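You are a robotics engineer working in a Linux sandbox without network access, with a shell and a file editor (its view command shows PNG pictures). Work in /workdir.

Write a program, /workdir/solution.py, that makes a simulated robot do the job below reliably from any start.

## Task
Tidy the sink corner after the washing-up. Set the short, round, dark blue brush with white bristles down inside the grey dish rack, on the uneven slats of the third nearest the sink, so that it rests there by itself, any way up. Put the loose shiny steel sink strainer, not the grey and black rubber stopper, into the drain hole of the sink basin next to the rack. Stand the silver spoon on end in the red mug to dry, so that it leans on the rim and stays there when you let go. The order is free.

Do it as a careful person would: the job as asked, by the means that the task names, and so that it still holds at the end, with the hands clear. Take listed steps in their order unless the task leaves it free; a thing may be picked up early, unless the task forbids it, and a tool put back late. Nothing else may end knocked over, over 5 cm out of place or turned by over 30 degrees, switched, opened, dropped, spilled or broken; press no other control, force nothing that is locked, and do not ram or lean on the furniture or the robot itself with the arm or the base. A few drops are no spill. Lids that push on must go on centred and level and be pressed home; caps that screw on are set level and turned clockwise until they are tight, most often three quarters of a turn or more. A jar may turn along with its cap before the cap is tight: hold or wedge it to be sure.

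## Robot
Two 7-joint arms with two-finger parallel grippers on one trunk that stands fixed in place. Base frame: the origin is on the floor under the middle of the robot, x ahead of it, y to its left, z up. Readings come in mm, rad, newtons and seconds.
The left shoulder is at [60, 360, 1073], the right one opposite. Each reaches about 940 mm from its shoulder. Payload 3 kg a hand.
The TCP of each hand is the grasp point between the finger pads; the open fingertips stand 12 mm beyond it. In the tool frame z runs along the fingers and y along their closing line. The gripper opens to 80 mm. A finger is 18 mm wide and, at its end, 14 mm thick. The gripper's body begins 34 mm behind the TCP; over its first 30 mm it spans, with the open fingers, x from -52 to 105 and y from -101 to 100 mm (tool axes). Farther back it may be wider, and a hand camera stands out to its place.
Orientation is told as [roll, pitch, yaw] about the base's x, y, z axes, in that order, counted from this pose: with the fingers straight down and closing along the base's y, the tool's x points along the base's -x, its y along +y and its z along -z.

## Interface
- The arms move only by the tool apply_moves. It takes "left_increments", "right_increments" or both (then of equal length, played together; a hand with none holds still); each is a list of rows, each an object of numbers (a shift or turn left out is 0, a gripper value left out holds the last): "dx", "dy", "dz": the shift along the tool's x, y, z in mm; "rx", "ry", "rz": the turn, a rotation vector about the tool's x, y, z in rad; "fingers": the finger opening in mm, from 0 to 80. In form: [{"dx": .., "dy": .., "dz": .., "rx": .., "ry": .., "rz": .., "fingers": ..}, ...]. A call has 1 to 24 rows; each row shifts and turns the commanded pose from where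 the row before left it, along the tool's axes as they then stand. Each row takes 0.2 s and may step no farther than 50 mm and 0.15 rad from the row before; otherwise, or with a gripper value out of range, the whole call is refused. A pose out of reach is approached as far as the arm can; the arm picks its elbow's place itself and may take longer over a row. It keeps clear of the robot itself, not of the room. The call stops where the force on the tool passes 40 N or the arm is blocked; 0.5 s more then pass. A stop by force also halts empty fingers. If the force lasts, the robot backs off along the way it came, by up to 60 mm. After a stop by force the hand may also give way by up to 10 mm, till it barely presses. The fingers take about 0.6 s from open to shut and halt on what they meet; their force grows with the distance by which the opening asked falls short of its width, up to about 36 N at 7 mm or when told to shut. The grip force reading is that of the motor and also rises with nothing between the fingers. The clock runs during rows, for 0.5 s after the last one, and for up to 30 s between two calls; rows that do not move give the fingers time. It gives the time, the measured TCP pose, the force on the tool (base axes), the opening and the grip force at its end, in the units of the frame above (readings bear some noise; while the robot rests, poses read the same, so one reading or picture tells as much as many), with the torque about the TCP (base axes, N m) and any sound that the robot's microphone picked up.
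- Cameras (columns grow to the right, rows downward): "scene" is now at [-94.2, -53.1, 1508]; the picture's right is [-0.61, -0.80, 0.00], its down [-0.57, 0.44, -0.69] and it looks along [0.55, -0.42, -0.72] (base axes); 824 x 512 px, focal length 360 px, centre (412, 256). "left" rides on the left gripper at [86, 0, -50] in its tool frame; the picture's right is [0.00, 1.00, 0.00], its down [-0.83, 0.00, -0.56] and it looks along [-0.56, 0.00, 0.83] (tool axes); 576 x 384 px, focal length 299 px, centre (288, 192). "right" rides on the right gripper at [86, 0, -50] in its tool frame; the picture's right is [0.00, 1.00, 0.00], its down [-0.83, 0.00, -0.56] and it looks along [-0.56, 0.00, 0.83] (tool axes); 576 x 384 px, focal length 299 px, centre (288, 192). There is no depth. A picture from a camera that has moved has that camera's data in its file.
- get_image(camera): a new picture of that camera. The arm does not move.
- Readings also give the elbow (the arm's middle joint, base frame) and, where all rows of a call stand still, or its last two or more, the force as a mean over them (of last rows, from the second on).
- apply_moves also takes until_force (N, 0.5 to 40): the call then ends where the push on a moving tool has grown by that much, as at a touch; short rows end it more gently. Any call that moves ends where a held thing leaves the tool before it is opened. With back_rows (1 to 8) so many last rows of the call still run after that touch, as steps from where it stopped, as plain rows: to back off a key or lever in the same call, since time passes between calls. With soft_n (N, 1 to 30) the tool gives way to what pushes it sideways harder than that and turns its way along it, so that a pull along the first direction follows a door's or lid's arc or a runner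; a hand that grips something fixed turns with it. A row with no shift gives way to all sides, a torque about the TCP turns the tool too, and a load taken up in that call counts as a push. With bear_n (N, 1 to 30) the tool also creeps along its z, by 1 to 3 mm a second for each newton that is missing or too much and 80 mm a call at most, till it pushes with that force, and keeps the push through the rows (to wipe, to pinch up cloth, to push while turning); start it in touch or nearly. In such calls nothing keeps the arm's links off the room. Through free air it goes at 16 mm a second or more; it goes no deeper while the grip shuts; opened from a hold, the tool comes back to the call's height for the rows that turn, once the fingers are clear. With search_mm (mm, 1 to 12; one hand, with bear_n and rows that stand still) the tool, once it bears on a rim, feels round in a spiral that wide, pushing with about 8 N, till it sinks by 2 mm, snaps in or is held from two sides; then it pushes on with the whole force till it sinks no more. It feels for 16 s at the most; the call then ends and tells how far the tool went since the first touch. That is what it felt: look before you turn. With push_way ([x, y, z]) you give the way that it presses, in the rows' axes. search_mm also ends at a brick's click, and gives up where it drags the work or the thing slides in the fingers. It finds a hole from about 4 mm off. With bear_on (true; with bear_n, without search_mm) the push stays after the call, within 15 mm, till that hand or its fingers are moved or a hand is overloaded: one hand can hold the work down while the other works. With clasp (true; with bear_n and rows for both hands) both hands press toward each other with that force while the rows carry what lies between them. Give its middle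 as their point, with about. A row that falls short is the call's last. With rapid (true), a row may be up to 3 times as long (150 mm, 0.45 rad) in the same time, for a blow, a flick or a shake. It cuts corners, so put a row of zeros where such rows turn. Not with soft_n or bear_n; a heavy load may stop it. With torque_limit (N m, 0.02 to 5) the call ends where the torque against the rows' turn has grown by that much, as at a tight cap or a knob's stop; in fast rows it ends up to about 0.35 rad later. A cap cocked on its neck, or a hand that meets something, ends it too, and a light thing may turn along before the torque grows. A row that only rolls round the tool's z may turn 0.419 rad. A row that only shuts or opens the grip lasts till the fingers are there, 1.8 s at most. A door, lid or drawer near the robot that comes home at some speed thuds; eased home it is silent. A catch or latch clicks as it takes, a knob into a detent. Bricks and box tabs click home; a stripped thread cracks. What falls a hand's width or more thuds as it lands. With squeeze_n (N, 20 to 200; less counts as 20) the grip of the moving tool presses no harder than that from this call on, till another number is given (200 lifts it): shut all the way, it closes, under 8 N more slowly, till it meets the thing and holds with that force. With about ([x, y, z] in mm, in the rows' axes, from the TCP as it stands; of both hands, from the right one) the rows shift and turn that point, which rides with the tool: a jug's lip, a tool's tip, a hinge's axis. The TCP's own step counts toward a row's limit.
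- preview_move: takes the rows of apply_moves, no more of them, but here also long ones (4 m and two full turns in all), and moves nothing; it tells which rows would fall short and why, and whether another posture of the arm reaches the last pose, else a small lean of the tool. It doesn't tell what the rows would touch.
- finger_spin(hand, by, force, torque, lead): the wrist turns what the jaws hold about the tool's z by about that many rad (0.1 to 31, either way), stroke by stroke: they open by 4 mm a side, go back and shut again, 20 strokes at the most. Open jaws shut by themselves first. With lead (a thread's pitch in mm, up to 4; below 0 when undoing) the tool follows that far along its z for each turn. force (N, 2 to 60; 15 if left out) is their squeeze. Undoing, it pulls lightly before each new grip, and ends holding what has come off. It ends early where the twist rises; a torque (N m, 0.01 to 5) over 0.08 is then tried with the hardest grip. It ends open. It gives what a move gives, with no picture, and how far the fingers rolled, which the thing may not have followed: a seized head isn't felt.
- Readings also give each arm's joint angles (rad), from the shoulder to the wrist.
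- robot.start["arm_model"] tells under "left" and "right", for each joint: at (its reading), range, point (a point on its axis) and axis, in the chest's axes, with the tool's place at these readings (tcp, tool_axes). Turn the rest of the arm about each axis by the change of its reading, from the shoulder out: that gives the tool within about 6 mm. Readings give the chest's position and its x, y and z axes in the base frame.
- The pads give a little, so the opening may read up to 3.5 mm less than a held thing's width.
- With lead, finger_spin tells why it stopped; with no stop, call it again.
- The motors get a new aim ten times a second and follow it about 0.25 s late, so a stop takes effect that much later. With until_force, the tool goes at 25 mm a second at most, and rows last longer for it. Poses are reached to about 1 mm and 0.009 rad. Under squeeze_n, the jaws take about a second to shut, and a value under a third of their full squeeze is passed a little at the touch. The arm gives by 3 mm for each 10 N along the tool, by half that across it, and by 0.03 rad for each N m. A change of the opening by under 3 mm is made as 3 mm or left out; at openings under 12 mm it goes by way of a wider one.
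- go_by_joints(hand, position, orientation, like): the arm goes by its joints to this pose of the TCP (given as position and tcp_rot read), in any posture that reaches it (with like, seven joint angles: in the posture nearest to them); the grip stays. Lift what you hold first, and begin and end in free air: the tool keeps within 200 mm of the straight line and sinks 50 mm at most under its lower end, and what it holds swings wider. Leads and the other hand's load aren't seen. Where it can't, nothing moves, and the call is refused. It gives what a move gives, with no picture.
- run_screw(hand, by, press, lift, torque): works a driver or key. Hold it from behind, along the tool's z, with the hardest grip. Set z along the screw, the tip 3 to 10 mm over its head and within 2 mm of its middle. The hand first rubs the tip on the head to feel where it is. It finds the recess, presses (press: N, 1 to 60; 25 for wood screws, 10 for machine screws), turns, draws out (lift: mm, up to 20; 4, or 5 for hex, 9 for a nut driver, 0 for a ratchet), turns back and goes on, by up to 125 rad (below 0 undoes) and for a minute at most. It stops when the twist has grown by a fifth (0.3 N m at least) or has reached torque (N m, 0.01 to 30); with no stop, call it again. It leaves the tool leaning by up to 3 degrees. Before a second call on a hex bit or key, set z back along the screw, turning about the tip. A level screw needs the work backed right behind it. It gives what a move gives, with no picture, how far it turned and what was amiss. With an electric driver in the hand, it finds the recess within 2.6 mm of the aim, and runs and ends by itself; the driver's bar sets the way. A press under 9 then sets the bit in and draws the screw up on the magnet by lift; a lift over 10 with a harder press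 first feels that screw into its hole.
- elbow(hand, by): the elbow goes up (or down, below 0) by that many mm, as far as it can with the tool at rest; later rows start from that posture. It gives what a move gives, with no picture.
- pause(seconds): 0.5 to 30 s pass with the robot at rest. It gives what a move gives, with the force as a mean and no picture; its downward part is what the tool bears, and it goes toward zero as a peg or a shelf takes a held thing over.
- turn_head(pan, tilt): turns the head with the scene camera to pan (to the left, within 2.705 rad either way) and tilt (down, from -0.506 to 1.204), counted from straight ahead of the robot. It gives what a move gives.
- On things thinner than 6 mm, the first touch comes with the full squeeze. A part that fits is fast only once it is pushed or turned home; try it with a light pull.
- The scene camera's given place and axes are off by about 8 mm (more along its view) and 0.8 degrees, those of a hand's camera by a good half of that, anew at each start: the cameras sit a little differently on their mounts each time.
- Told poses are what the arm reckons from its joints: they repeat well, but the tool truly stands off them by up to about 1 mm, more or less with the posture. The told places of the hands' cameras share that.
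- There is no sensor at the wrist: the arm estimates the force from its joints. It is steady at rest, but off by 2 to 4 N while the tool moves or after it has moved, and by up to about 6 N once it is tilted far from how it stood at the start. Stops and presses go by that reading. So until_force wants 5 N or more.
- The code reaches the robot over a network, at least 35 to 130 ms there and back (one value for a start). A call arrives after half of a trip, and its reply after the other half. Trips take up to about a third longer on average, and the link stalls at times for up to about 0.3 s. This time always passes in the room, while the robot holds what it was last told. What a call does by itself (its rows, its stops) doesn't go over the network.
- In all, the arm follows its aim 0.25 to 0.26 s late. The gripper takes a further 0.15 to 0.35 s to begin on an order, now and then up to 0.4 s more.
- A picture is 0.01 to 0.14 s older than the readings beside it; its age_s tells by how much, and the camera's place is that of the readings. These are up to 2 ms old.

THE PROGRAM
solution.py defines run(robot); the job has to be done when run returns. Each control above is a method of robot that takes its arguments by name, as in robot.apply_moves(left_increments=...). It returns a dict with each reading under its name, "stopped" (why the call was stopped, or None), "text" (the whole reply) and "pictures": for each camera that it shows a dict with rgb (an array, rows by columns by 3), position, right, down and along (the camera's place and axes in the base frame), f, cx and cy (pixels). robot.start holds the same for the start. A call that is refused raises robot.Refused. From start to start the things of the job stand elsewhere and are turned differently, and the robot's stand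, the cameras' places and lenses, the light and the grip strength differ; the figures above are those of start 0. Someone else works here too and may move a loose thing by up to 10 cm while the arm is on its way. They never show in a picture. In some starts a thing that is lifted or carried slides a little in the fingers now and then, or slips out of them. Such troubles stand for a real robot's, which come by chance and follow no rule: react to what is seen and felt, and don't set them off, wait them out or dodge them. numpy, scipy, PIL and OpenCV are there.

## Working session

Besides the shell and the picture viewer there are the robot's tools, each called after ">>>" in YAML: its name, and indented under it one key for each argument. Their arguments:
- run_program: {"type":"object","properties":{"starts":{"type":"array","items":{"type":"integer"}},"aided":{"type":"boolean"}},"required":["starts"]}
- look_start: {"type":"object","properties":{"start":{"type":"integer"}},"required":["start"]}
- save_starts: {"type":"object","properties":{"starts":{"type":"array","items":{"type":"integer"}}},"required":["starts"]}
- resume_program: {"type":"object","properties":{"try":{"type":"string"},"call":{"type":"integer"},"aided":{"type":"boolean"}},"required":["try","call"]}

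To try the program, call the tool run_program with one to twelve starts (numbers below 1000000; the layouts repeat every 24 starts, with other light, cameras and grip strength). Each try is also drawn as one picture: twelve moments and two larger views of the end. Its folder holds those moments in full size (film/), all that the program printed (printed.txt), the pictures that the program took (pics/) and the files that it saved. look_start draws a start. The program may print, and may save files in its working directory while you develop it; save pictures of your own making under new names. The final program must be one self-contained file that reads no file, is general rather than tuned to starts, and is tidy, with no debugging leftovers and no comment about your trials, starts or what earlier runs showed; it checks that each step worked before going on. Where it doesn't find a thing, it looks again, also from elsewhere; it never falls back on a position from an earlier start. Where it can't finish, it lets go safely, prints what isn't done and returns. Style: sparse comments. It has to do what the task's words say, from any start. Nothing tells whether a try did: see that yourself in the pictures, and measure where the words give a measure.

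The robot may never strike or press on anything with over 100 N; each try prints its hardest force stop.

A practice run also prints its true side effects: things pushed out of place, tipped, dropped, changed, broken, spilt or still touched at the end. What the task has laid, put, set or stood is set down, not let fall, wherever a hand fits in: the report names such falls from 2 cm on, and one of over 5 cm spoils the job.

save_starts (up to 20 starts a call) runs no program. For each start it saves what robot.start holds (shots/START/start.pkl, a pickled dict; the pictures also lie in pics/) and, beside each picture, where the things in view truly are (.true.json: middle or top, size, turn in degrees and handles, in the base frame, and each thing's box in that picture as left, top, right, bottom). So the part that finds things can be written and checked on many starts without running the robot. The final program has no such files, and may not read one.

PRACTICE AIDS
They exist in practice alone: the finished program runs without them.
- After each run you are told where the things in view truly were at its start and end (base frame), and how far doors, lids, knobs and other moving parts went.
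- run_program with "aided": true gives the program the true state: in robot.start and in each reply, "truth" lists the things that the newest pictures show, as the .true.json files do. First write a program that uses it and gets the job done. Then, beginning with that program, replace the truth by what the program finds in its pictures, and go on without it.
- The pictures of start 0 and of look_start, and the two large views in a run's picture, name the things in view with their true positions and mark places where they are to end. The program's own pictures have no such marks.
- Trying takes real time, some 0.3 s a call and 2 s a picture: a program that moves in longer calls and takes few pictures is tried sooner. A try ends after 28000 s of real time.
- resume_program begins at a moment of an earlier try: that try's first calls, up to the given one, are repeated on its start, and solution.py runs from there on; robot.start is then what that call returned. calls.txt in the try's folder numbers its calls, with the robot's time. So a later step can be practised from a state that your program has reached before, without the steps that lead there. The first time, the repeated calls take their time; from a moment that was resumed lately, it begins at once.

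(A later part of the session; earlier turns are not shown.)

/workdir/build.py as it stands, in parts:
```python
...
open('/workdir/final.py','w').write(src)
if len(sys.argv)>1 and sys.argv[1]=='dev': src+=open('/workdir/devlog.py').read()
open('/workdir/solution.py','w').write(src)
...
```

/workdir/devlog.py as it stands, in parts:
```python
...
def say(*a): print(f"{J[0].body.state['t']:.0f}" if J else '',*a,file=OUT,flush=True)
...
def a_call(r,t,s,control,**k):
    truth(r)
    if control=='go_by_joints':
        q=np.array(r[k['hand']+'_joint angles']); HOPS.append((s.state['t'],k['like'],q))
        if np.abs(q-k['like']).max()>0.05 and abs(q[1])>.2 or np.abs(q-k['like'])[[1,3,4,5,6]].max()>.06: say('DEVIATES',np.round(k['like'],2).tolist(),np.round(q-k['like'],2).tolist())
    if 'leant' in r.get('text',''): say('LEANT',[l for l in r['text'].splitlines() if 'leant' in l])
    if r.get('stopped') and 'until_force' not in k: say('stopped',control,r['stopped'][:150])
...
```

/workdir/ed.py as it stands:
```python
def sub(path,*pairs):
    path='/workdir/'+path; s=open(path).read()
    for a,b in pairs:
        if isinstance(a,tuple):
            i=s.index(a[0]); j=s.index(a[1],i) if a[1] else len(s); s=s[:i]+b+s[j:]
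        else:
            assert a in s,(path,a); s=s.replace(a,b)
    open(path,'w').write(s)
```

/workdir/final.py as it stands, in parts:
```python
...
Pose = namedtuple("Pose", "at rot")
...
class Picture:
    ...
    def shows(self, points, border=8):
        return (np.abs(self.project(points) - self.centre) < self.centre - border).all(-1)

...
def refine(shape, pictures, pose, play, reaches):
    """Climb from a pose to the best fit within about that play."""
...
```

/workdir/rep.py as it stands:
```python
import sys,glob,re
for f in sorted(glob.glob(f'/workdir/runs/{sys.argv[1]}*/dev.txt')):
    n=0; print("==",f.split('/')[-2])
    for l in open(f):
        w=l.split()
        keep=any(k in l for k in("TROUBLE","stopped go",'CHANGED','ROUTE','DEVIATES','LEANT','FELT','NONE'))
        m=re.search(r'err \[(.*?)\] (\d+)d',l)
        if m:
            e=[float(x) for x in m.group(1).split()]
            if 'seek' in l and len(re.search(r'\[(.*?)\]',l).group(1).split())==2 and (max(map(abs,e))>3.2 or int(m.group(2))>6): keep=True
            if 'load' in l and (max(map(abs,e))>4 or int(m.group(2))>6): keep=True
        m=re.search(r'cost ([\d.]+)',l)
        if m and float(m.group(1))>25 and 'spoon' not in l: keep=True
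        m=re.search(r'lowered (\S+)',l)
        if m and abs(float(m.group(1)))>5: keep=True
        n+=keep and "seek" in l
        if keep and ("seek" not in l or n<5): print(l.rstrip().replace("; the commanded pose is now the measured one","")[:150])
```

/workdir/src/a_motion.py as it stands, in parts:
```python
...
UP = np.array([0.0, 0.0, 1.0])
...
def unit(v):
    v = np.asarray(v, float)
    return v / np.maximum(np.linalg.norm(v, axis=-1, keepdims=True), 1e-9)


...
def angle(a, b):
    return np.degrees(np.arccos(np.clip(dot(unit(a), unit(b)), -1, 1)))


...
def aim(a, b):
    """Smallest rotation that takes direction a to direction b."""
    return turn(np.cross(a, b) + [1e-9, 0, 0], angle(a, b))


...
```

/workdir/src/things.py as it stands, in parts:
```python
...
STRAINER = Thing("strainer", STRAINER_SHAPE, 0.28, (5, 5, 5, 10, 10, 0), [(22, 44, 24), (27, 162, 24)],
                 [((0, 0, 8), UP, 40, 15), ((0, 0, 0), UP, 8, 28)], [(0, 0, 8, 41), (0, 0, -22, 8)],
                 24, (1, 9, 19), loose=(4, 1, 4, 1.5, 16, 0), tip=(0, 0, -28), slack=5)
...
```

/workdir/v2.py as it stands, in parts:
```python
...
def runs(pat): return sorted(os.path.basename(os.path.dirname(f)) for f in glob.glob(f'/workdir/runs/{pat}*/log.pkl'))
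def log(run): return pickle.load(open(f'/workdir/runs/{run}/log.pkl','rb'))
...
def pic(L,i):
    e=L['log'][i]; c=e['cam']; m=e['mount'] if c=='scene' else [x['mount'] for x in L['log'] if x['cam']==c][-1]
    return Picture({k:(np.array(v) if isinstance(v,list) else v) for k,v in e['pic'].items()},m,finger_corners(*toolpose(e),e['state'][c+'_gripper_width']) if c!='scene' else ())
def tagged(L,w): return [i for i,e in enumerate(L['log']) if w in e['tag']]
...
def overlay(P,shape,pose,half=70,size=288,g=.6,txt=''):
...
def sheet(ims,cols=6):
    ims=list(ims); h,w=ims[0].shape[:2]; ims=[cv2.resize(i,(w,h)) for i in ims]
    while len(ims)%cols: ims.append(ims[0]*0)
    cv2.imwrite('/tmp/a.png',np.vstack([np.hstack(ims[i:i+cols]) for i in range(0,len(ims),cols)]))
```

```bash
cd /workdir; python rep.py 029
```

```text
== 029_start100
15 DEVIATES [0.94, 0.34, 0.24, 1.89, -1.1, 0.91, -2.18] [-0.05, 0.0, 0.06, 0.0, -0.02, 0.01, 0.01]
34 DEVIATES [0.55, 0.23, -0.23, 2.06, -0.66, 0.5, -0.83] [-0.06, -0.0, 0.06, -0.0, -0.01, 0.01, 0.01]
103 DEVIATES [0.39, 0.99, -0.41, 0.82, -0.39, 1.13, -2.04] [-0.03, -0.01, 0.06, -0.0, -0.05, 0.01, 0.02]
106   strainer_grasp r [-74.8  39.    0.4  -0.8] gap 8.7 cost 46.9
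113 DEVIATES [0.73, 1.2, -1.11, 0.95, 0.33, 1.02, -0.45] [-0.01, -0.02, 0.04, 0.0, -0.05, -0.01, 0.03]
114 DEVIATES [0.75, 1.35, -1.4, 0.94, 0.69, 1.01, 0.23] [-0.0, -0.04, 0.06, 0.01, -0.07, -0.02, 0.02]
127 DEVIATES [0.94, 1.12, -1.22, 1.24, 0.84, 0.98, 0.02] [-0.02, -0.05, 0.06, 0.0, -0.09, -0.03, 0.03]
128 DEVIATES [1.12, 0.94, -1.16, 1.52, 1.07, 0.86, -0.14] [-0.03, -0.04, 0.06, 0.01, -0.07, -0.04, 0.02]
129 DEVIATES [1.23, 0.8, -1.12, 1.79, 1.25, 0.61, -0.29] [-0.04, -0.06, 0.07, 0.01, -0.07, -0.05, 0.02]
130 DEVIATES [1.24, 0.81, -1.07, 2.0, 1.36, 0.38, -0.45] [-0.04, -0.04, 0.05, 0.0, -0.06, -0.04, 0.03]
131 DEVIATES [1.22, 0.86, -1.02, 2.08, 1.4, 0.3, -0.51] [-0.04, -0.05, 0.06, 0.0, -0.05, -0.05, 0.01]
137   lowered 15.3 w 14.6
145 DEVIATES [1.19, 0.81, -1.02, 2.06, 0.96, 0.48, -1.56] [-0.04, -0.04, 0.04, 0.01, -0.07, -0.04, 0.04]
147 DEVIATES [1.23, 0.83, -1.09, 2.04, 0.66, 0.7, -2.55] [-0.04, -0.05, 0.05, 0.01, -0.09, -0.03, 0.05]
149 DEVIATES [1.27, 0.74, -1.09, 2.18, 0.72, 0.57, -1.62] [-0.03, -0.04, 0.03, 0.01, -0.06, -0.03, 0.04]
186 DEVIATES [1.01, 0.78, -0.81, 1.91, 0.09, 0.82, -1.25] [-0.04, -0.02, 0.04, -0.0, -0.05, 0.01, 0.04]
205 DEVIATES [1.16, 0.27, -0.31, 1.85, 0.61, 0.85, 0.51] [-0.08, -0.01, 0.09, 0.0, -0.03, -0.01, 0.02]
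== 029_start101
16 DEVIATES [1.1, 0.32, 0.16, 1.88, -0.91, 1.14, -2.11] [-0.06, 0.01, 0.07, -0.01, -0.02, 0.02, 0.01]
101 DEVIATES [0.74, 0.72, 0.04, 1.07, -0.64, 1.53, -0.21] [0.03, -0.0, -0.05, 0.0, 0.03, -0.01, -0.01]
135 DEVIATES [0.32, 0.75, -0.21, 1.14, -0.03, 1.41, -0.2] [-0.04, -0.0, 0.06, -0.01, -0.04, 0.01, 0.02]
143 DEVIATES [-0.0, 0.36, -0.07, 2.15, 0.69, 1.11, -2.13] [-0.05, -0.0, 0.05, 0.0, -0.02, -0.01, 0.02]
144 DEVIATES [-0.01, 0.31, -0.07, 2.15, 0.7, 0.96, -2.31] [-0.06, -0.0, 0.06, 0.01, -0.01, -0.01, 0.01]
== 029_start102
86 DEVIATES [-0.35, 0.34, 0.97, 1.75, -0.57, 1.37, -0.82] [0.04, -0.02, -0.05, 0.01, 0.02, -0.01, -0.02]
132 DEVIATES [0.14, 0.37, -0.27, 1.74, 0.07, 1.13, -0.45] [-0.03, 0.06, -0.02, -0.1, -0.03, -0.05, 0.1]
132 stopped go_by_joints stopped (right hand): the held thing left the tool
134 TROUBLE check_grip the strainer has slipped out of the fingers w 24.1
== 029_start103
23 DEVIATES [0.69, -0.19, 0.34, 2.66, -0.59, -0.32, -3.14] [-0.12, -0.01, 0.1, -0.01, -0.06, -0.01, 0.07]
29 DEVIATES [-0.01, -0.03, -0.07, 2.82, -0.52, -0.07, -2.73] [-0.02, 0.0, 0.0, -0.01, -0.09, -0.0, 0.08]
42 DEVIATES [0.44, 0.21, 0.62, 1.73, -0.81, 0.9, -2.93] [0.06, -0.01, -0.07, 0.0, 0.02, -0.01, -0.01]
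138 DEVIATES [0.35, 0.21, -0.14, 2.03, 0.05, 1.16, -0.5] [-0.06, -0.0, 0.07, -0.0, -0.01, -0.0, 0.01]
254   spoon_grasp l NONE
254   spoon_grasp l NONE
267 TROUBLE confirm the spoon is not where it was w 23.7
284 seek spoon [44, 45] [-167.  517.  918.] tilt 2.0 0.25 err [-7.8  5.1 -1.2] 4d 0.8s
295 seek spoon [46, 47] [-155.  512.  919.] tilt 154.0 0.37 err [ 3.9 -0.5 -0.1] 9d 0.7s
325 DEVIATES [0.38, -0.29, 0.1, 2.06, -0.51, 1.4, -0.79] [-0.05, 0.0, 0.05, -0.0, 0.01, -0.0, -0.01]
339   ROUTE [10.6 42.5] 11.0 1.6s
343 stopped go_by_joints stopped (right hand): the held thing left the tool
345 TROUBLE check_grip the spoon has slipped out of the fingers w 23.9
393 seek spoon [64, 65] [-184.  538.  917.] tilt 174.0 0.2 err [-3.9  3.7 -3.3] 9d 0.7s
399 seek spoon [66, 67] [-177.  532.  918.] tilt 179.0 0.17 err [ 3.5 -2.7 -1.6] 3d 1.4s
405 DEVIATES [0.87, -0.23, -0.46, 2.23, -0.2, 0.7, -1.68] [-0.07, 0.01, 0.06, 0.0, 0.03, -0.0, -0.01]
463 DEVIATES [-0.06, -0.21, 0.02, 2.65, 0.29, 0.95, 1.05] [0.05, -0.0, -0.05, -0.0, -0.01, 0.0, 0.01]
== 029_start104
31 DEVIATES [0.07, 0.23, -0.38, 2.55, -0.05, 0.71, -1.08] [-0.06, -0.01, 0.05, 0.0, -0.03, -0.0, 0.02]
34   ROUTE [ 14.8 179.2] 15.0 0.3s
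223 DEVIATES [-0.39, -0.38, 0.17, 2.41, 0.43, 1.86, -0.32] [0.06, 0.0, -0.05, 0.0, -0.01, -0.01, 0.01]
241 DEVIATES [-0.09, -0.96, 0.87, 2.73, 0.74, 1.08, -3.14] [0.07, 0.06, -0.05, 0.01, -0.07, -0.05, 0.06]
242 DEVIATES [-0.08, -0.98, 0.93, 2.74, 0.77, 1.06, -3.25] [0.06, 0.06, -0.05, 0.01, -0.08, -0.05, 0.06]
244 TROUBLE confirm the spoon is not where it was w 23.8
252 DEVIATES [-0.07, -1.11, 0.88, 2.82, 0.81, 1.05, -1.99] [0.05, 0.05, -0.04, 0.0, -0.06, -0.04, 0.04]
261 DEVIATES [0.21, -0.8, 0.86, 2.7, 0.06, 0.99, -2.84] [-0.04, -0.03, 0.03, -0.0, 0.05, 0.0, -0.04]
273   spoon_grasp r NONE
273   spoon_grasp r NONE
273   spoon_grasp l NONE
273   spoon_grasp l NONE
294   spoon_grasp r NONE
294   spoon_grasp r NONE
294   spoon_grasp l NONE
294   spoon_grasp l NONE
314   spoon_grasp r NONE
314   spoon_grasp r NONE
314   spoon_grasp l NONE
314   spoon_grasp l NONE
332   spoon_grasp r NONE
332   spoon_grasp r NONE
332   spoon_grasp l NONE
332   spoon_grasp l NONE
353   spoon_grasp r NONE
353   spoon_grasp r NONE
353   spoon_grasp l NONE
353   spoon_grasp l NONE
371   spoon_grasp r NONE
371   spoon_grasp r NONE
371   spoon_grasp l NONE
371   spoon_grasp l NONE
390   spoon_grasp r NONE
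390   spoon_grasp r NONE
390   spoon_grasp l NONE
390   spoon_grasp l NONE
410   spoon_grasp r NONE
410   spoon_grasp r NONE
410   spoon_grasp l NONE
410   spoon_grasp l NONE
420 seek spoon [83, 84] [-197.  402.  919.] tilt 153.0 0.23 err [-1.  -2.6 -0.1] 10d 0.8s
436   spoon_grasp r NONE
436   spoon_grasp r NONE
436   spoon_grasp l NONE
436   spoon_grasp l NONE
== 029_start105
166 DEVIATES [-0.67, 0.28, 0.46, 2.35, 0.48, 0.67, 0.75] [0.06, -0.01, -0.06, -0.0, 0.03, 0.01, -0.02]
167 DEVIATES [-0.67, 0.28, 0.45, 2.35, 0.49, 0.67, 0.82] [0.07, -0.01, -0.07, 0.0, 0.03, 0.0, -0.02]
178 DEVIATES [-0.3, 0.22, 0.33, 2.44, -0.81, 0.62, 0.19] [0.06, -0.0, -0.06, 0.0, 0.01, -0.01, -0.0]
208 DEVIATES [-0.48, 0.3, 0.37, 2.49, 0.13, 0.54, 0.51] [0.06, -0.01, -0.05, -0.0, 0.03, 0.0, -0.02]
296 DEVIATES [0.81, -0.66, -0.16, 2.64, 0.5, 0.85, 1.86] [-0.05, 0.01, 0.05, -0.0, 0.04, 0.02, -0.02]
300 seek spoon [46, 47] [-205.  369.  996.] tilt 127.0 0.31 err [-4.5 -2.8  3.4] 7d 1.1s
== 029_start106
46 DEVIATES [0.28, -0.23, 0.49, 2.21, -0.57, 0.69, -3.09] [0.05, 0.01, -0.05, -0.0, -0.02, 0.0, 0.01]
62 DEVIATES [-0.33, 0.22, 0.17, 1.96, -0.55, 0.59, -1.17] [0.07, -0.0, -0.07, 0.0, 0.03, -0.01, -0.02]
109 DEVIATES [-0.41, 0.35, 0.25, 1.8, -0.91, 0.83, -1.09] [0.05, -0.01, -0.06, 0.0, 0.02, -0.01, -0.0]
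271 DEVIATES [-0.11, -0.67, 0.4, 2.57, 0.96, 1.48, -1.77] [0.06, 0.01, -0.05, 0.01, -0.02, -0.03, 0.01]
272 DEVIATES [-0.14, -0.78, 0.28, 2.55, 0.83, 1.58, -1.88] [0.05, 0.01, -0.04, 0.0, -0.02, -0.03, 0.02]
== 029_start107
20 DEVIATES [0.7, 0.23, 0.47, 1.8, -0.42, 1.38, -2.07] [-0.05, 0.01, 0.05, -0.0, -0.01, 0.01, 0.0]
67 DEVIATES [0.1, 0.26, -0.01, 1.86, -0.67, 0.9, -0.33] [0.05, -0.0, -0.05, 0.01, 0.01, -0.01, -0.0]
88 DEVIATES [0.38, 0.24, -0.05, 1.73, -0.39, 1.35, -0.91] [-0.05, -0.0, 0.06, 0.0, -0.02, -0.0, 0.01]
89 DEVIATES [0.48, 0.26, 0.04, 1.68, -0.33, 1.33, -0.92] [-0.06, -0.0, 0.07, 0.0, -0.02, 0.01, 0.01]
91 DEVIATES [0.51, 0.27, 0.07, 1.67, -0.3, 1.33, -0.92] [-0.06, -0.0, 0.07, 0.0, -0.02, 0.0, 0.01]
124 DEVIATES [0.21, 0.45, -0.28, 1.61, -0.17, 1.09, -0.65] [-0.04, -0.01, 0.05, 0.01, -0.03, -0.0, 0.02]
259 DEVIATES [1.27, 0.21, -0.03, 1.94, -0.52, 1.83, -0.75] [-0.05, -0.0, 0.05, -0.0, -0.01, 0.0, 0.01]
260 DEVIATES [1.37, 0.28, -0.03, 1.88, -0.56, 2.02, -0.27] [-0.06, 0.0, 0.07, 0.0, -0.01, 0.01, 0.01]
283   load 45 CHANGED [27.6 -0.4 25.8] w 9.6 err [-0.6  3.3 -0.5] 5d
== 029_start108
40 DEVIATES [-0.1, 0.21, 0.18, 1.66, -0.62, 0.96, -2.08] [0.07, -0.0, -0.07, 0.0, 0.02, -0.01, -0.01]
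41 DEVIATES [-0.14, 0.22, 0.15, 1.65, -0.6, 0.95, -2.04] [0.07, -0.0, -0.08, -0.0, 0.02, -0.0, -0.01]
76 DEVIATES [-0.01, 0.38, 0.54, 1.59, -0.47, 1.34, -0.9] [0.05, -0.01, -0.06, 0.0, 0.03, -0.01, -0.02]
107 DEVIATES [-0.2, 0.72, 0.09, 1.14, -0.3, 1.19, 0.02] [0.03, -0.0, -0.05, -0.0, 0.04, -0.01, -0.02]
233 TROUBLE confirm the spoon is not where it was w 24.1
290   load 51 CHANGED [23.4  0.6 38.3] w 8.9 err [-1.2  8.3 -8.6] 4d
294   load 53 CHANGED [25.9  0.8 28.7] w 8.9 err [-0.3  0.7 -2.7] 3d
315 DEVIATES [0.29, -1.07, 0.62, 2.72, 0.04, 1.11, -2.07] [0.05, 0.03, -0.04, 0.0, -0.06, 0.0, 0.05]
== 029_start109
45 DEVIATES [-0.09, -0.27, 0.5, 2.1, -0.22, 0.83, -2.38] [0.08, 0.01, -0.07, 0.0, -0.04, 0.01, 0.02]
233 DEVIATES [-0.37, -0.28, 0.46, 2.19, 0.5, 1.05, 0.97] [0.06, 0.01, -0.05, -0.0, -0.02, -0.01, 0.01]
253 DEVIATES [0.86, -0.62, -0.35, 2.11, -0.67, 1.56, -0.59] [-0.05, 0.01, 0.03, 0.01, 0.02, -0.02, -0.02]
270 TROUBLE confirm the spoon is not where it was w 23.4
333 stopped go_by_joints stopped (left hand): the held thing left the tool
335 TROUBLE check_grip the spoon has slipped out of the fingers w 24.2
349 seek spoon [60, 61] [-124.  417.  918.] tilt 163.0 0.23 err [ 3.3  2.1 -0.6] 8d 0.6s
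383   spoon_grasp r NONE
383   spoon_grasp r NONE
383   spoon_grasp l NONE
383   spoon_grasp l NONE
409   spoon_grasp r NONE
409   spoon_grasp r NONE
409   spoon_grasp l NONE
409   spoon_grasp l NONE
418 seek spoon [78, 79] [-124.  414.  919.] tilt 169.0 0.22 err [ 3.2 -0.4 -0.5] 8d 0.8s
431   spoon_grasp r NONE
431   spoon_grasp r NONE
431   spoon_grasp l NONE
431   spoon_grasp l NONE
448   spoon_grasp r NONE
448   spoon_grasp r NONE
448   spoon_grasp l NONE
448   spoon_grasp l NONE
466   spoon_grasp r NONE
466   spoon_grasp r NONE
466   spoon_grasp l NONE
466   spoon_grasp l NONE
474 seek spoon [95, 96] [-125.  415.  919.] tilt 170.0 0.2 err [ 2.2 -0.1 -0.3] 8d 0.7s
488   spoon_grasp r NONE
488   spoon_grasp r NONE
488   spoon_grasp l NONE
488   spoon_grasp l NONE
513   spoon_grasp r NONE
513   spoon_grasp r NONE
513   spoon_grasp l NONE
513   spoon_grasp l NONE
== 029_start110
49 seek strainer [10, 11] [260. -45. 954.] tilt 45.0 0.32 err [-2.4  1.5  3.5] 2d 1.2s
79 DEVIATES [0.32, 0.79, -0.04, 0.93, -0.44, 1.5, -1.06] [0.03, 0.0, -0.05, -0.0, 0.03, -0.0, -0.01]
80 DEVIATES [0.5, 0.82, 0.09, 0.84, -0.4, 1.51, -1.04] [0.03, -0.0, -0.05, 0.0, 0.04, -0.0, -0.01]
105   strainer_grasp r [-70.8  43.9   0.3  -0.8] gap 9.3 cost 37.3
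113 DEVIATES [0.63, 1.15, -1.13, 1.02, 0.53, 0.92, -0.06] [-0.01, -0.03, 0.05, 0.01, -0.06, -0.01, 0.02]
114 DEVIATES [0.65, 1.24, -1.21, 1.04, 0.64, 0.91, 0.07] [-0.01, -0.03, 0.05, 0.0, -0.06, -0.02, 0.02]
126 DEVIATES [0.78, 0.98, -1.1, 1.32, 0.64, 1.1, -0.38] [-0.02, -0.03, 0.05, 0.0, -0.06, -0.01, 0.02]
128 DEVIATES [0.87, 0.8, -1.03, 1.57, 0.7, 1.17, -0.92] [-0.04, -0.04, 0.06, 0.01, -0.05, -0.02, 0.02]
130 DEVIATES [0.91, 0.65, -0.93, 1.88, 0.83, 1.0, -1.6] [-0.05, -0.04, 0.06, 0.01, -0.05, -0.03, 0.03]
131 DEVIATES [0.9, 0.61, -0.88, 2.03, 0.94, 0.99, -1.83] [-0.05, -0.04, 0.07, 0.01, -0.05, -0.04, 0.03]
132 DEVIATES [0.82, 0.6, -0.86, 2.09, 1.05, 1.03, -2.01] [-0.05, -0.04, 0.06, 0.0, -0.05, -0.04, 0.02]
133 DEVIATES [0.59, 0.58, -0.89, 2.05, 1.23, 1.13, -2.31] [-0.06, -0.04, 0.07, 0.0, -0.04, -0.04, 0.01]
138   lowered 9.8 w 14.3
148 DEVIATES [0.85, 0.57, -0.84, 2.25, 0.76, 0.41, -3.04] [-0.06, -0.04, 0.06, 0.01, -0.1, -0.04, 0.06]
149 DEVIATES [0.97, 0.59, -0.86, 2.31, 0.6, 0.14, -3.32] [-0.04, -0.03, 0.03, 0.01, -0.11, -0.02, 0.09]
151 DEVIATES [1.1, 0.66, -0.96, 2.33, 0.81, 0.15, -2.3] [0.02, 0.02, -0.01, -0.01, 0.06, 0.01, -0.04]
152 seek strainer [25, 26] [  2.   4. 759.] tilt 3.0 0.2 err [7.2 7.5 7.4] 40d 1.2s
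156 DEVIATES [1.03, 0.62, -0.94, 2.3, 0.83, 0.26, -1.47] [-0.02, -0.02, 0.02, 0.01, -0.07, -0.02, 0.06]
162 seek strainer [27, 28] [ -1.  -1. 760.] tilt 37.0 0.21 err [4.5 1.9 8.2] 10d 1.2s
170 seek strainer [29, 30] [ 14.  12. 729.] tilt 30.0 0.2 err [ 19.4  15.1 -23.3] 71d 1.5s
203 DEVIATES [0.88, 0.46, -0.29, 1.28, -0.15, 1.44, -0.23] [-0.04, 0.0, 0.06, -0.01, -0.02, 0.01, 0.01]
241 DEVIATES [0.78, 0.22, -0.29, 1.94, -0.81, 1.04, -1.8] [-0.06, -0.0, 0.07, -0.0, -0.02, 0.01, 0.01]
384 DEVIATES [0.38, -0.21, 0.32, 2.28, 0.16, 0.47, -0.15] [0.06, 0.0, -0.05, 0.0, -0.03, -0.0, 0.02]
385 DEVIATES [0.43, -0.22, 0.37, 2.26, 0.18, 0.47, -0.12] [0.06, 0.0, -0.06, 0.0, -0.02, -0.0, 0.02]
385   load 76 CHANGED [24.7 -0.4 23.9] w 9.2 err [-3.3  2.6  0.6] 3d
== 029_start111
59 DEVIATES [-0.73, 0.52, 0.73, 1.5, -0.53, 1.28, -0.82] [0.04, -0.01, -0.05, 0.0, 0.02, -0.01, -0.01]
60 DEVIATES [-0.74, 0.56, 0.73, 1.44, -0.48, 1.25, -0.76] [0.04, -0.01, -0.06, -0.0, 0.04, -0.0, -0.01]
81 DEVIATES [-0.68, 0.23, 0.69, 2.07, -0.68, 1.09, -0.97] [0.09, -0.01, -0.09, 0.0, 0.03, -0.01, -0.02]
82 DEVIATES [-0.68, 0.27, 0.85, 1.85, -0.64, 1.33, -0.9] [0.04, -0.01, -0.05, -0.0, 0.01, -0.0, -0.01]
83 DEVIATES [-0.65, 0.26, 0.9, 1.82, -0.62, 1.33, -0.89] [0.06, -0.02, -0.07, 0.0, 0.02, -0.01, -0.01]
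106 DEVIATES [-0.89, 0.49, 0.84, 1.78, -1.3, 0.95, -1.55] [0.04, -0.02, -0.06, -0.0, 0.03, -0.02, -0.01]
118 DEVIATES [-0.74, 0.53, 0.71, 1.63, -0.98, 1.21, -0.7] [0.06, -0.02, -0.08, 0.0, 0.04, -0.02, -0.01]
129 TROUBLE move stopped in row 6 (right hand): the held thing left the tool w 0.0
130 TROUBLE check_grip the strainer has slipped out of the fingers w 24.1
142 DEVIATES [-0.73, 0.35, 0.72, 1.96, -1.46, 0.86, -2.15] [0.05, -0.02, -0.06, 0.0, 0.02, -0.02, -0.0]
171 stopped go_by_joints stopped (right hand): the held thing left the tool
173 TROUBLE check_grip the strainer has slipped out of the fingers w 24.1
223 DEVIATES [0.25, 0.31, -0.51, 2.42, -0.56, 0.55, -0.84] [-0.05, -0.01, 0.05, -0.0, -0.03, 0.01, 0.02]
228 DEVIATES [0.39, 0.31, -0.7, 2.55, 0.32, 0.51, 0.26] [-0.05, -0.01, 0.04, 0.0, -0.03, -0.01, 0.02]
237 DEVIATES [0.28, -0.45, -0.75, 2.13, 0.7, 0.58, 0.99] [-0.05, 0.02, 0.04, -0.0, 0.04, 0.01, -0.02]
243 DEVIATES [0.93, -0.24, -0.23, 2.42, 0.65, 1.01, 1.28] [-0.07, 0.0, 0.06, -0.0, 0.02, 0.01, -0.01]
259   spoon_grasp r NONE
259   spoon_grasp l NONE
269 DEVIATES [1.23, 0.25, -0.13, 1.84, -0.27, 1.39, -1.9] [-0.07, -0.0, 0.07, -0.0, -0.02, 0.01, 0.01]
283 TROUBLE confirm the spoon is not where it was w 23.8
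285   ROUTE [12.5 66.4] 13.0 0.6s
309   spoon_grasp r NONE
309   spoon_grasp l NONE
329   ROUTE [10.4 42.3] 10.0 1.4s
```

```bash
cd /workdir && python - <<'EOF'
from ed import sub
sub('devlog.py',(">0.05 and abs(q[1])>.2 or np.abs(q-k['like'])[[1,3,4,5,6]].max()>.06: say('DEV",">0.15 and abs(q[1])>.2 or np.abs(q-k['like'])[[1,3,4,5,6]].max()>.14: say('DEV"))
sub('rep.py',("'DEVIATES',","'DEVIATES' if sys.argv[1]>'029' else 'xx',"),("if keep and (","if 'NONE' in l: k0=globals().get('k0',0)+1; keep=k0<5\n        if keep and ("),("n=0;","n=k0=0;"))
EOF
grep -E "brush|RACK|spoon \[|lowered" runs/029_start103/dev.txt | cut -c1-130 | head -40; grep -E "seek spoon" runs/029_start104/dev.txt runs/029_start109/dev.txt | cut -c1-130 | head -22
cat > t31.py <<'EOF'
exec(open('/workdir/v2.py').read())
ims=[]
for run,idx in (('029_start103',(46,47,64,65)),('029_start104',(83,84)),('029_start109',(60,61)),('029_start110',(25,26,27,28))):
    L=log(run)
    for i in idx:
        e=L['log'][i]; n='basket strainer' if '110' in run else 'spoon'; t=e['known'][n]
        print(run,i,{k:t[k] for k in t if k in('centre','tilt','yaw','handles','size')})
        ims.append(overlay(pic(L,i),None,Pose(np.array(t['centre']),np.eye(3)),65 if '110' in run else 130,380,txt=f'{run[4:]} {i}'))
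sheet(ims,4)
EOF
python t31.py
```

```text
23 seek spoon [3, 4, 5] [-227.  576.  919.] tilt 1.0 0.32 err [ 1.4 -0.4 -0.3] 2d 1.6s
42 RACK [8, 9] [614.4 111.9 941.4] 0.42 [0.35] 1.1s
52 seek brush [10, 11] [259.  49. 956.] tilt 90.0 0.78 err [ 0.9  1.5 -2. ] 1d 1.7s
64 seek brush [12, 13] [259.  49. 956.] tilt 90.0 0.77 err [ 0.8  1.8 -2.1] 1d 1.4s
64   brush_grasp r [25.1 17.1  0.3  1.7] gap 7.7 cost 4.3 
80   brush_set_down r [   1.8 -166.1   -4.9   -0.2] gap 25.2 cost 1.4 
95   lowered -1.5 w 57.7
103 seek brush [16, 17] [ 97. 361. 970.] tilt 90.0 0.77 err [-0.6  1.2 -1. ] 1d 0.9s
152   lowered 0.9 w 14.6
200   lowered -1.6 w 15.1
239 seek spoon [37, 38] [-222.  583.  919.] tilt 1.0 0.35 err [ 0.9 -0.6  0. ] 3d 0.7s
284 seek spoon [44, 45] [-167.  517.  918.] tilt 2.0 0.25 err [-7.8  5.1 -1.2] 4d 0.8s
295 seek spoon [46, 47] [-155.  512.  919.] tilt 154.0 0.37 err [ 3.9 -0.5 -0.1] 9d 0.7s
304 seek spoon [48, 49] [-159.  512.  919.] tilt 15.0 0.35 err [ 0.3 -0.4 -0.2] 1d 0.7s
353 seek spoon [56, 57] [-179.  535.  918.] tilt 163.0 0.26 err [ 0.8  0.5 -1.6] 5d 0.8s
360 seek spoon [58, 59] [-180.  535.  919.] tilt 168.0 0.24 err [ 0.2  0.9 -0.9] 4d 0.7s
376 seek spoon [60, 61] [-179.  535.  918.] tilt 171.0 0.25 err [ 0.8  1.1 -1.7] 5d 1.4s
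384 seek spoon [62, 63] [-177.  532.  919.] tilt 180.0 0.22 err [ 2.8 -2.3 -1.2] 2d 0.8s
393 seek spoon [64, 65] [-184.  538.  917.] tilt 174.0 0.2 err [-3.9  3.7 -3.3] 9d 0.7s
399 seek spoon [66, 67] [-177.  532.  918.] tilt 179.0 0.17 err [ 3.5 -2.7 -1.6] 3d 1.4s
405 seek spoon [68, 69] [164. 394. 949.] tilt 176.0 0.2 err [ 344.3 -140.7   29. ] 125d 1.2s
412 seek spoon [70, 71] [ 81. 449. 947.] tilt 162.0 0.23 err [261.6 -85.   27.1] 140d 0.5s
421 seek spoon [72, 73] [158. 393. 949.] tilt 176.0 0.17 err [ 338.4 -141.4   28.6] 124d 0.6s
427 seek spoon [74, 75] [-119.  750.  918.] tilt 157.0 0.21 err [ 61.3 215.5  -2.5] 54d 1.2s
432 seek spoon [76, 77] [-61. 705. 917.] tilt 176.0 0.19 err [119.2 170.9  -3.3] 125d 0.8s
443 seek spoon [78, 79] [-207.  658.  917.] tilt 156.0 0.18 err [-27.2 123.2  -2.7] 53d 0.8s
453 seek spoon [80, 81] [-227.  140.  921.] tilt 166.0 0.19 err [ -46.7 -394.4    1.3] 137d 1.1s
464 seek spoon [82, 83] [ -87. -159.  766.] tilt 10.0 0.16 err [  93.6 -692.9 -153.8] 141d 1.3s
477 seek spoon [84, 85] [160. 197. 922.] tilt 174.0 0.17 err [ 339.8 -337.2    1.9] 22d 1.2s
485 seek spoon [86, 87] [-179.  533.  919.] tilt 175.0 0.29 err [ 0.8 -1.1 -1.1] 0d 0.7s
546   lowered -2.4 w 9.9
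566 seek spoon [98, 99] [-183.  420.  997.] tilt 62.0 0.38 err [-0.6 -1.4 -1.7] 1d 1.2s
runs/029_start104/dev.txt:18 seek spoon [3, 4, 5] [-185.  441.  920.] tilt 0.0 0.35 err [ 0.6 -0.2  0.7] 2d 1.6s
runs/029_start104/dev.txt:217 seek spoon [34, 35] [-179.  469.  919.] tilt 1.0 0.36 err [ 1.   0.6 -0.2] 2d 0.8s
runs/029_start104/dev.txt:252 seek spoon [41, 42] [-196.  404.  919.] tilt 17.0 0.29 err [ 0.2 -0.8 -0.2] 1d 0.8s
runs/029_start104/dev.txt:262 seek spoon [43, 44] [-196.  403.  919.] tilt 20.0 0.33 err [-0.1 -0.8  0.2] 1d 0.7s
runs/029_start104/dev.txt:283 seek spoon [48, 49] [-196.  405.  919.] tilt 16.0 0.4 err [-0.1  0.4 -0.3] 1d 0.6s
runs/029_start104/dev.txt:302 seek spoon [53, 54] [-196.  405.  919.] tilt 17.0 0.39 err [0.4 0.4 0.1] 1d 0.7s
runs/029_start104/dev.txt:323 seek spoon [58, 59] [-196.  405.  919.] tilt 17.0 0.38 err [ 0.4  0.5 -0.3] 1d 0.6s
runs/029_start104/dev.txt:340 seek spoon [63, 64] [-196.  404.  919.] tilt 17.0 0.39 err [ 0.3  0.2 -0.1] 1d 0.6s
runs/029_start104/dev.txt:361 seek spoon [68, 69] [-195.  404.  918.] tilt 16.0 0.39 err [ 0.7 -0.1 -0.6] 1d 0.7s
runs/029_start104/dev.txt:381 seek spoon [73, 74] [-196.  404.  919.] tilt 17.0 0.4 err [-0.3  0.2 -0.3] 1d 0.7s
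runs/029_start104/dev.txt:400 seek spoon [78, 79] [-196.  405.  919.] tilt 17.0 0.4 err [0.4 0.3 0.1] 1d 0.7s
runs/029_start104/dev.txt:420 seek spoon [83, 84] [-197.  402.  919.] tilt 153.0 0.23 err [-1.  -2.6 -0.1] 10d 0.8s
runs/029_start104/dev.txt:426 seek spoon [85, 86] [-196.  404.  919.] tilt 16.0 0.35 err [-0.2 -0.4 -0.1] 1d 0.7s
runs/029_start109/dev.txt:21 seek spoon [3, 4, 5] [-205.  585.  919.] tilt 3.0 0.41 err [ 0.8 -0.9  0.1] 2d 2.2s
runs/029_start109/dev.txt:238 seek spoon [34, 35] [-207.  592.  919.] tilt 2.0 0.35 err [ 1.4 -0.3  0. ] 2d 0.6s
runs/029_start109/dev.txt:276 seek spoon [44, 45] [-184.  531.  919.] tilt 166.0 0.19 err [-3.   1.9 -0.2] 5d 0.7s
runs/029_start109/dev.txt:281 seek spoon [46, 47] [-182.  529.  918.] tilt 2.0 0.26 err [-0.4 -0.1 -0.8] 3d 0.7s
runs/029_start109/dev.txt:285 seek spoon [48, 49] [-181.  528.  919.] tilt 2.0 0.33 err [ 0.5 -0.5  0.3] 3d 1.3s
runs/029_start109/dev.txt:292 seek spoon [50, 51] [-182.  529.  918.] tilt 0.0 0.28 err [-0.5  0.  -0.6] 2d 0.7s
runs/029_start109/dev.txt:343 seek spoon [58, 59] [-126.  416.  919.] tilt 19.0 0.21 err [ 1.4  1.2 -0.5] 6d 0.7s
runs/029_start109/dev.txt:349 seek spoon [60, 61] [-124.  417.  918.] tilt 163.0 0.23 err [ 3.3  2.1 -0.6] 8d 0.6s
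runs/029_start109/dev.txt:361 seek spoon [62, 63] [-127.  415.  919.] tilt 15.0 0.28 err [ 0.5  0.  -0.5] 0d 1.3s
029_start103 46 {'centre': [350.0, 163.0, 919.0], 'size': [189.0, 39.0, 18.0], 'yaw': -28.0, 'tilt': 14, 'handles': [[327.0, 176.0, 919.0]]}
029_start103 47 {'centre': [350.0, 163.0, 919.0], 'size': [189.0, 39.0, 18.0], 'yaw': -28.0, 'tilt': 14, 'handles': [[327.0, 176.0, 919.0]]}
029_start103 64 {'centre': [329.0, 185.0, 920.0], 'size': [189.0, 39.0, 18.0], 'yaw': -50.0, 'tilt': 177, 'handles': [[312.0, 205.0, 921.0]]}
029_start103 65 {'centre': [329.0, 185.0, 920.0], 'size': [189.0, 39.0, 18.0], 'yaw': -50.0, 'tilt': 177, 'handles': [[312.0, 205.0, 921.0]]}
029_start104 83 {'centre': [312.0, -144.0, 919.0], 'size': [189.0, 39.0, 18.0], 'yaw': 23.0, 'tilt': 17, 'handles': [[288.0, -154.0, 919.0]]}
029_start104 84 {'centre': [312.0, -144.0, 919.0], 'size': [189.0, 39.0, 18.0], 'yaw': 23.0, 'tilt': 17, 'handles': [[288.0, -154.0, 919.0]]}
029_start109 60 {'centre': [382.0, -184.0, 919.0], 'size': [189.0, 39.0, 18.0], 'yaw': 87.0, 'tilt': 17, 'handles': [[381.0, -211.0, 919.0]]}
029_start109 61 {'centre': [382.0, -184.0, 919.0], 'size': [189.0, 39.0, 18.0], 'yaw': 87.0, 'tilt': 17, 'handles': [[381.0, -211.0, 919.0]]}
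029_start110 25 {'centre': [654.0, -402.0, 752.0], 'size': [78.0, 76.0, 56.0], 'yaw': -2.0, 'tilt': 40, 'handles': [[665.0, -391.0, 770.0]]}
029_start110 26 {'centre': [654.0, -402.0, 752.0], 'size': [78.0, 76.0, 56.0], 'yaw': -2.0, 'tilt': 40, 'handles': [[665.0, -391.0, 770.0]]}
029_start110 27 {'centre': [654.0, -402.0, 752.0], 'size': [78.0, 76.0, 56.0], 'yaw': -2.0, 'tilt': 40, 'handles': [[665.0, -391.0, 770.0]]}
029_start110 28 {'centre': [654.0, -402.0, 752.0], 'size': [78.0, 76.0, 56.0], 'yaw': -2.0, 'tilt': 40, 'handles': [[665.0, -391.0, 770.0]]}
```

View /tmp/a.png

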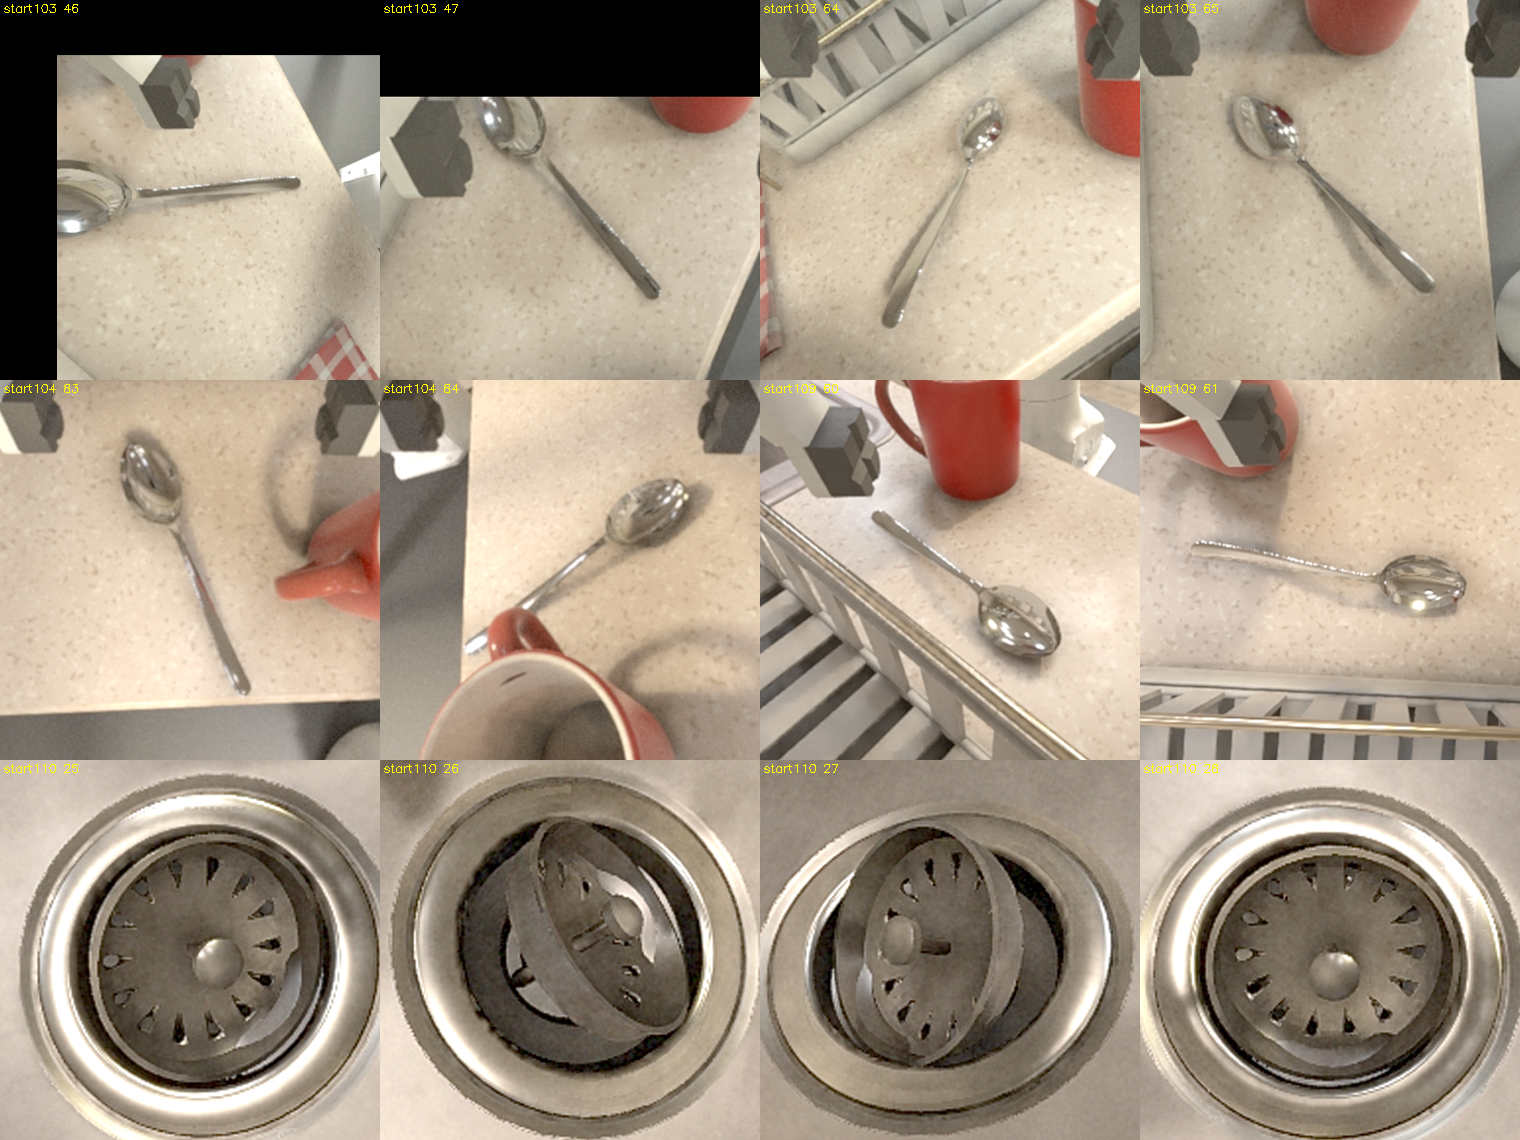

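```bash
cd /workdir && cat > t32.py <<'EOF'
exec(open('/workdir/v2.py').read())
L=log('029_start103'); last=None
for i,e in enumerate(L['log']):
    k=e['known']; s=(tuple(k['palm brush']['centre']),tuple(k['dish rack']['centre']))
    if s!=last: print(i,e['tag'],e['cam'],e['state']['t'],s)
    last=s
def tr(e):
    t=e['known']['basket strainer']; C=np.array(t['centre']); return Pose(C,aim(UP,unit(np.array(t['handles'][0])-C)))
cases=[]
for run in runs('01[89]')+runs('02'):
    L=log(run); T=tagged(L,'inspect')
    for i in T:
        e=L['log'][i]
        if i+1 in T and (not cases or cases[-1][:2]!=(run,i-1)) and 'basket strainer' in e['known'] and tr(e).at[2]<800 and pic(L,i).shows(tr(e).at,60) and np.linalg.norm(pic(L,i).eye-tr(e).at)<300:
            cases.append((run,i,[pic(L,i),pic(L,i+1)],tr(e),L['D']))
pickle.dump([(r,i,[(p.data,p.fingers,p.eye,p.axes) for p in P],tuple(T),D) for r,i,P,T,D in cases],open('/tmp/drain_cases.pkl','wb'))
for run,i,P,T,D in cases:
    if T.at[2]<742: continue
    f=refine(STRAINER.shape,P,T,np.array([1.5,1.5,1.5,3,3,0]),(1,.7,.5))
    print(run,i,T.at-D,int(angle(T.rot[:,2],UP)),'true-fit',round(f.score,2),f.at-T.at,int(angle(f.rot[:,2],T.rot[:,2])))
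EOF
python t32.py
```

```text
0 _run_code survey find_kitchen scene 5.6 ((767.0, -302.0, 958.0), (639.0, 114.0, 979.0))
16 find inspect look_at right 100.1 ((607.0, 11.0, 971.0), (639.0, 114.0, 979.0))
98 find inspect look_at right 562.2 ((752.0, 12.0, 971.0), (642.0, 115.0, 979.0))
018_start48 24 [  1.1   0.3 755. ] 20 true-fit 0.29 [-0.9  0.7  0.9] 0
018_start50 24 [  0.4   0.5 755. ] 22 true-fit 0.36 [ 0.5 -0.3  0.8] 1
018_start51 24 [  0.5   0.3 756. ] 21 true-fit 0.44 [-1.1  0.  -0.3] 1
018_start52 24 [  0.2   0.1 756. ] 21 true-fit 0.39 [ 0.9  0.8 -0.5] 0
018_start62 25 [ -3.5  -3.3 752. ] 39 true-fit 0.35 [ 0.5 -0.3 -0.5] 1
018_start62 29 [ -1.5   5.7 752. ] 39 true-fit 0.32 [ 0.7 -1.   0. ] 1
018_start62 31 [ -1.5   5.7 752. ] 39 true-fit 0.34 [ 1.1 -1.3 -0.5] 1
019_start49 25 [ -0.5  -1.6 755. ] 22 true-fit 0.35 [-0.2  1.2  0.3] 0
019_start52 27 [ -1.7  -5.2 752. ] 40 true-fit 0.35 [ 0.6  0.7 -0.1] 0
019_start53 25 [  0.9  -2.  755. ] 23 true-fit 0.37 [0.2 0.2 0.7] 0
019_start56 25 [ -0.2  -2.2 755. ] 21 true-fit 0.42 [0.5 1.4 0.5] 0
019_start57 25 [  0.2   0.  756. ] 22 true-fit 0.4 [ 0.3  0.  -0.2] 2
019_start58 25 [  0.7  -1.5 755. ] 20 true-fit 0.41 [0.6 0.9 0.9] 2
019_start62 25 [ -4.7  -2.7 752. ] 39 true-fit 0.31 [ 0.7 -0.7  0.6] 1
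019_start62 27 [ -4.7  -2.7 752. ] 39 true-fit 0.32 [ 1.  -0.3  0.2] 1
027_start53 25 [  0.6  -1.9 755. ] 22 true-fit 0.4 [0.3 0.9 0.2] 0
029_start100 25 [ -0.2   0.6 755. ] 20 true-fit 0.42 [-1.3 -0.   0.6] 1
029_start101 25 [  0.1  -1.2 755. ] 23 true-fit 0.35 [ 0.4 -0.   1. ] 1
029_start103 25 [  0.9   0.3 755. ] 20 true-fit 0.34 [ 0.1 -0.2 -0.3] 0
029_start104 25 [ -0.1  -2.7 755. ] 22 true-fit 0.34 [0.1 0.3 0. ] 0
029_start105 25 [  0.5  -1.2 755. ] 20 true-fit 0.42 [-0.7  0.8  1. ] 0
029_start106 25 [ -1.  -1. 755.] 22 true-fit 0.43 [ 1.9  0.6 -0.1] 1
029_start107 25 [ -0.   -0.6 755. ] 19 true-fit 0.38 [-0.4  0.4  0.7] 1
029_start108 25 [ -0.9  -0.3 755. ] 22 true-fit 0.35 [ 0.8 -0.2  1.5] 0
029_start109 25 [  0.7  -1.3 755. ] 22 true-fit 0.41 [-0.  -0.6  0.8] 0
029_start110 25 [ -5.1  -3.1 752. ] 40 true-fit 0.32 [0.1 0.5 1.3] 0
029_start110 27 [ -5.1  -3.1 752. ] 40 true-fit 0.34 [-0.1 -0.2  1.3] 0
029_start110 50 [ -5.1  -3.1 752. ] 40 true-fit 0.33 [0.4 0.2 1.7] 0
029_start110 52 [ -5.1  -3.1 752. ] 40 true-fit 0.31 [0.1 0.1 1.9] 0
```

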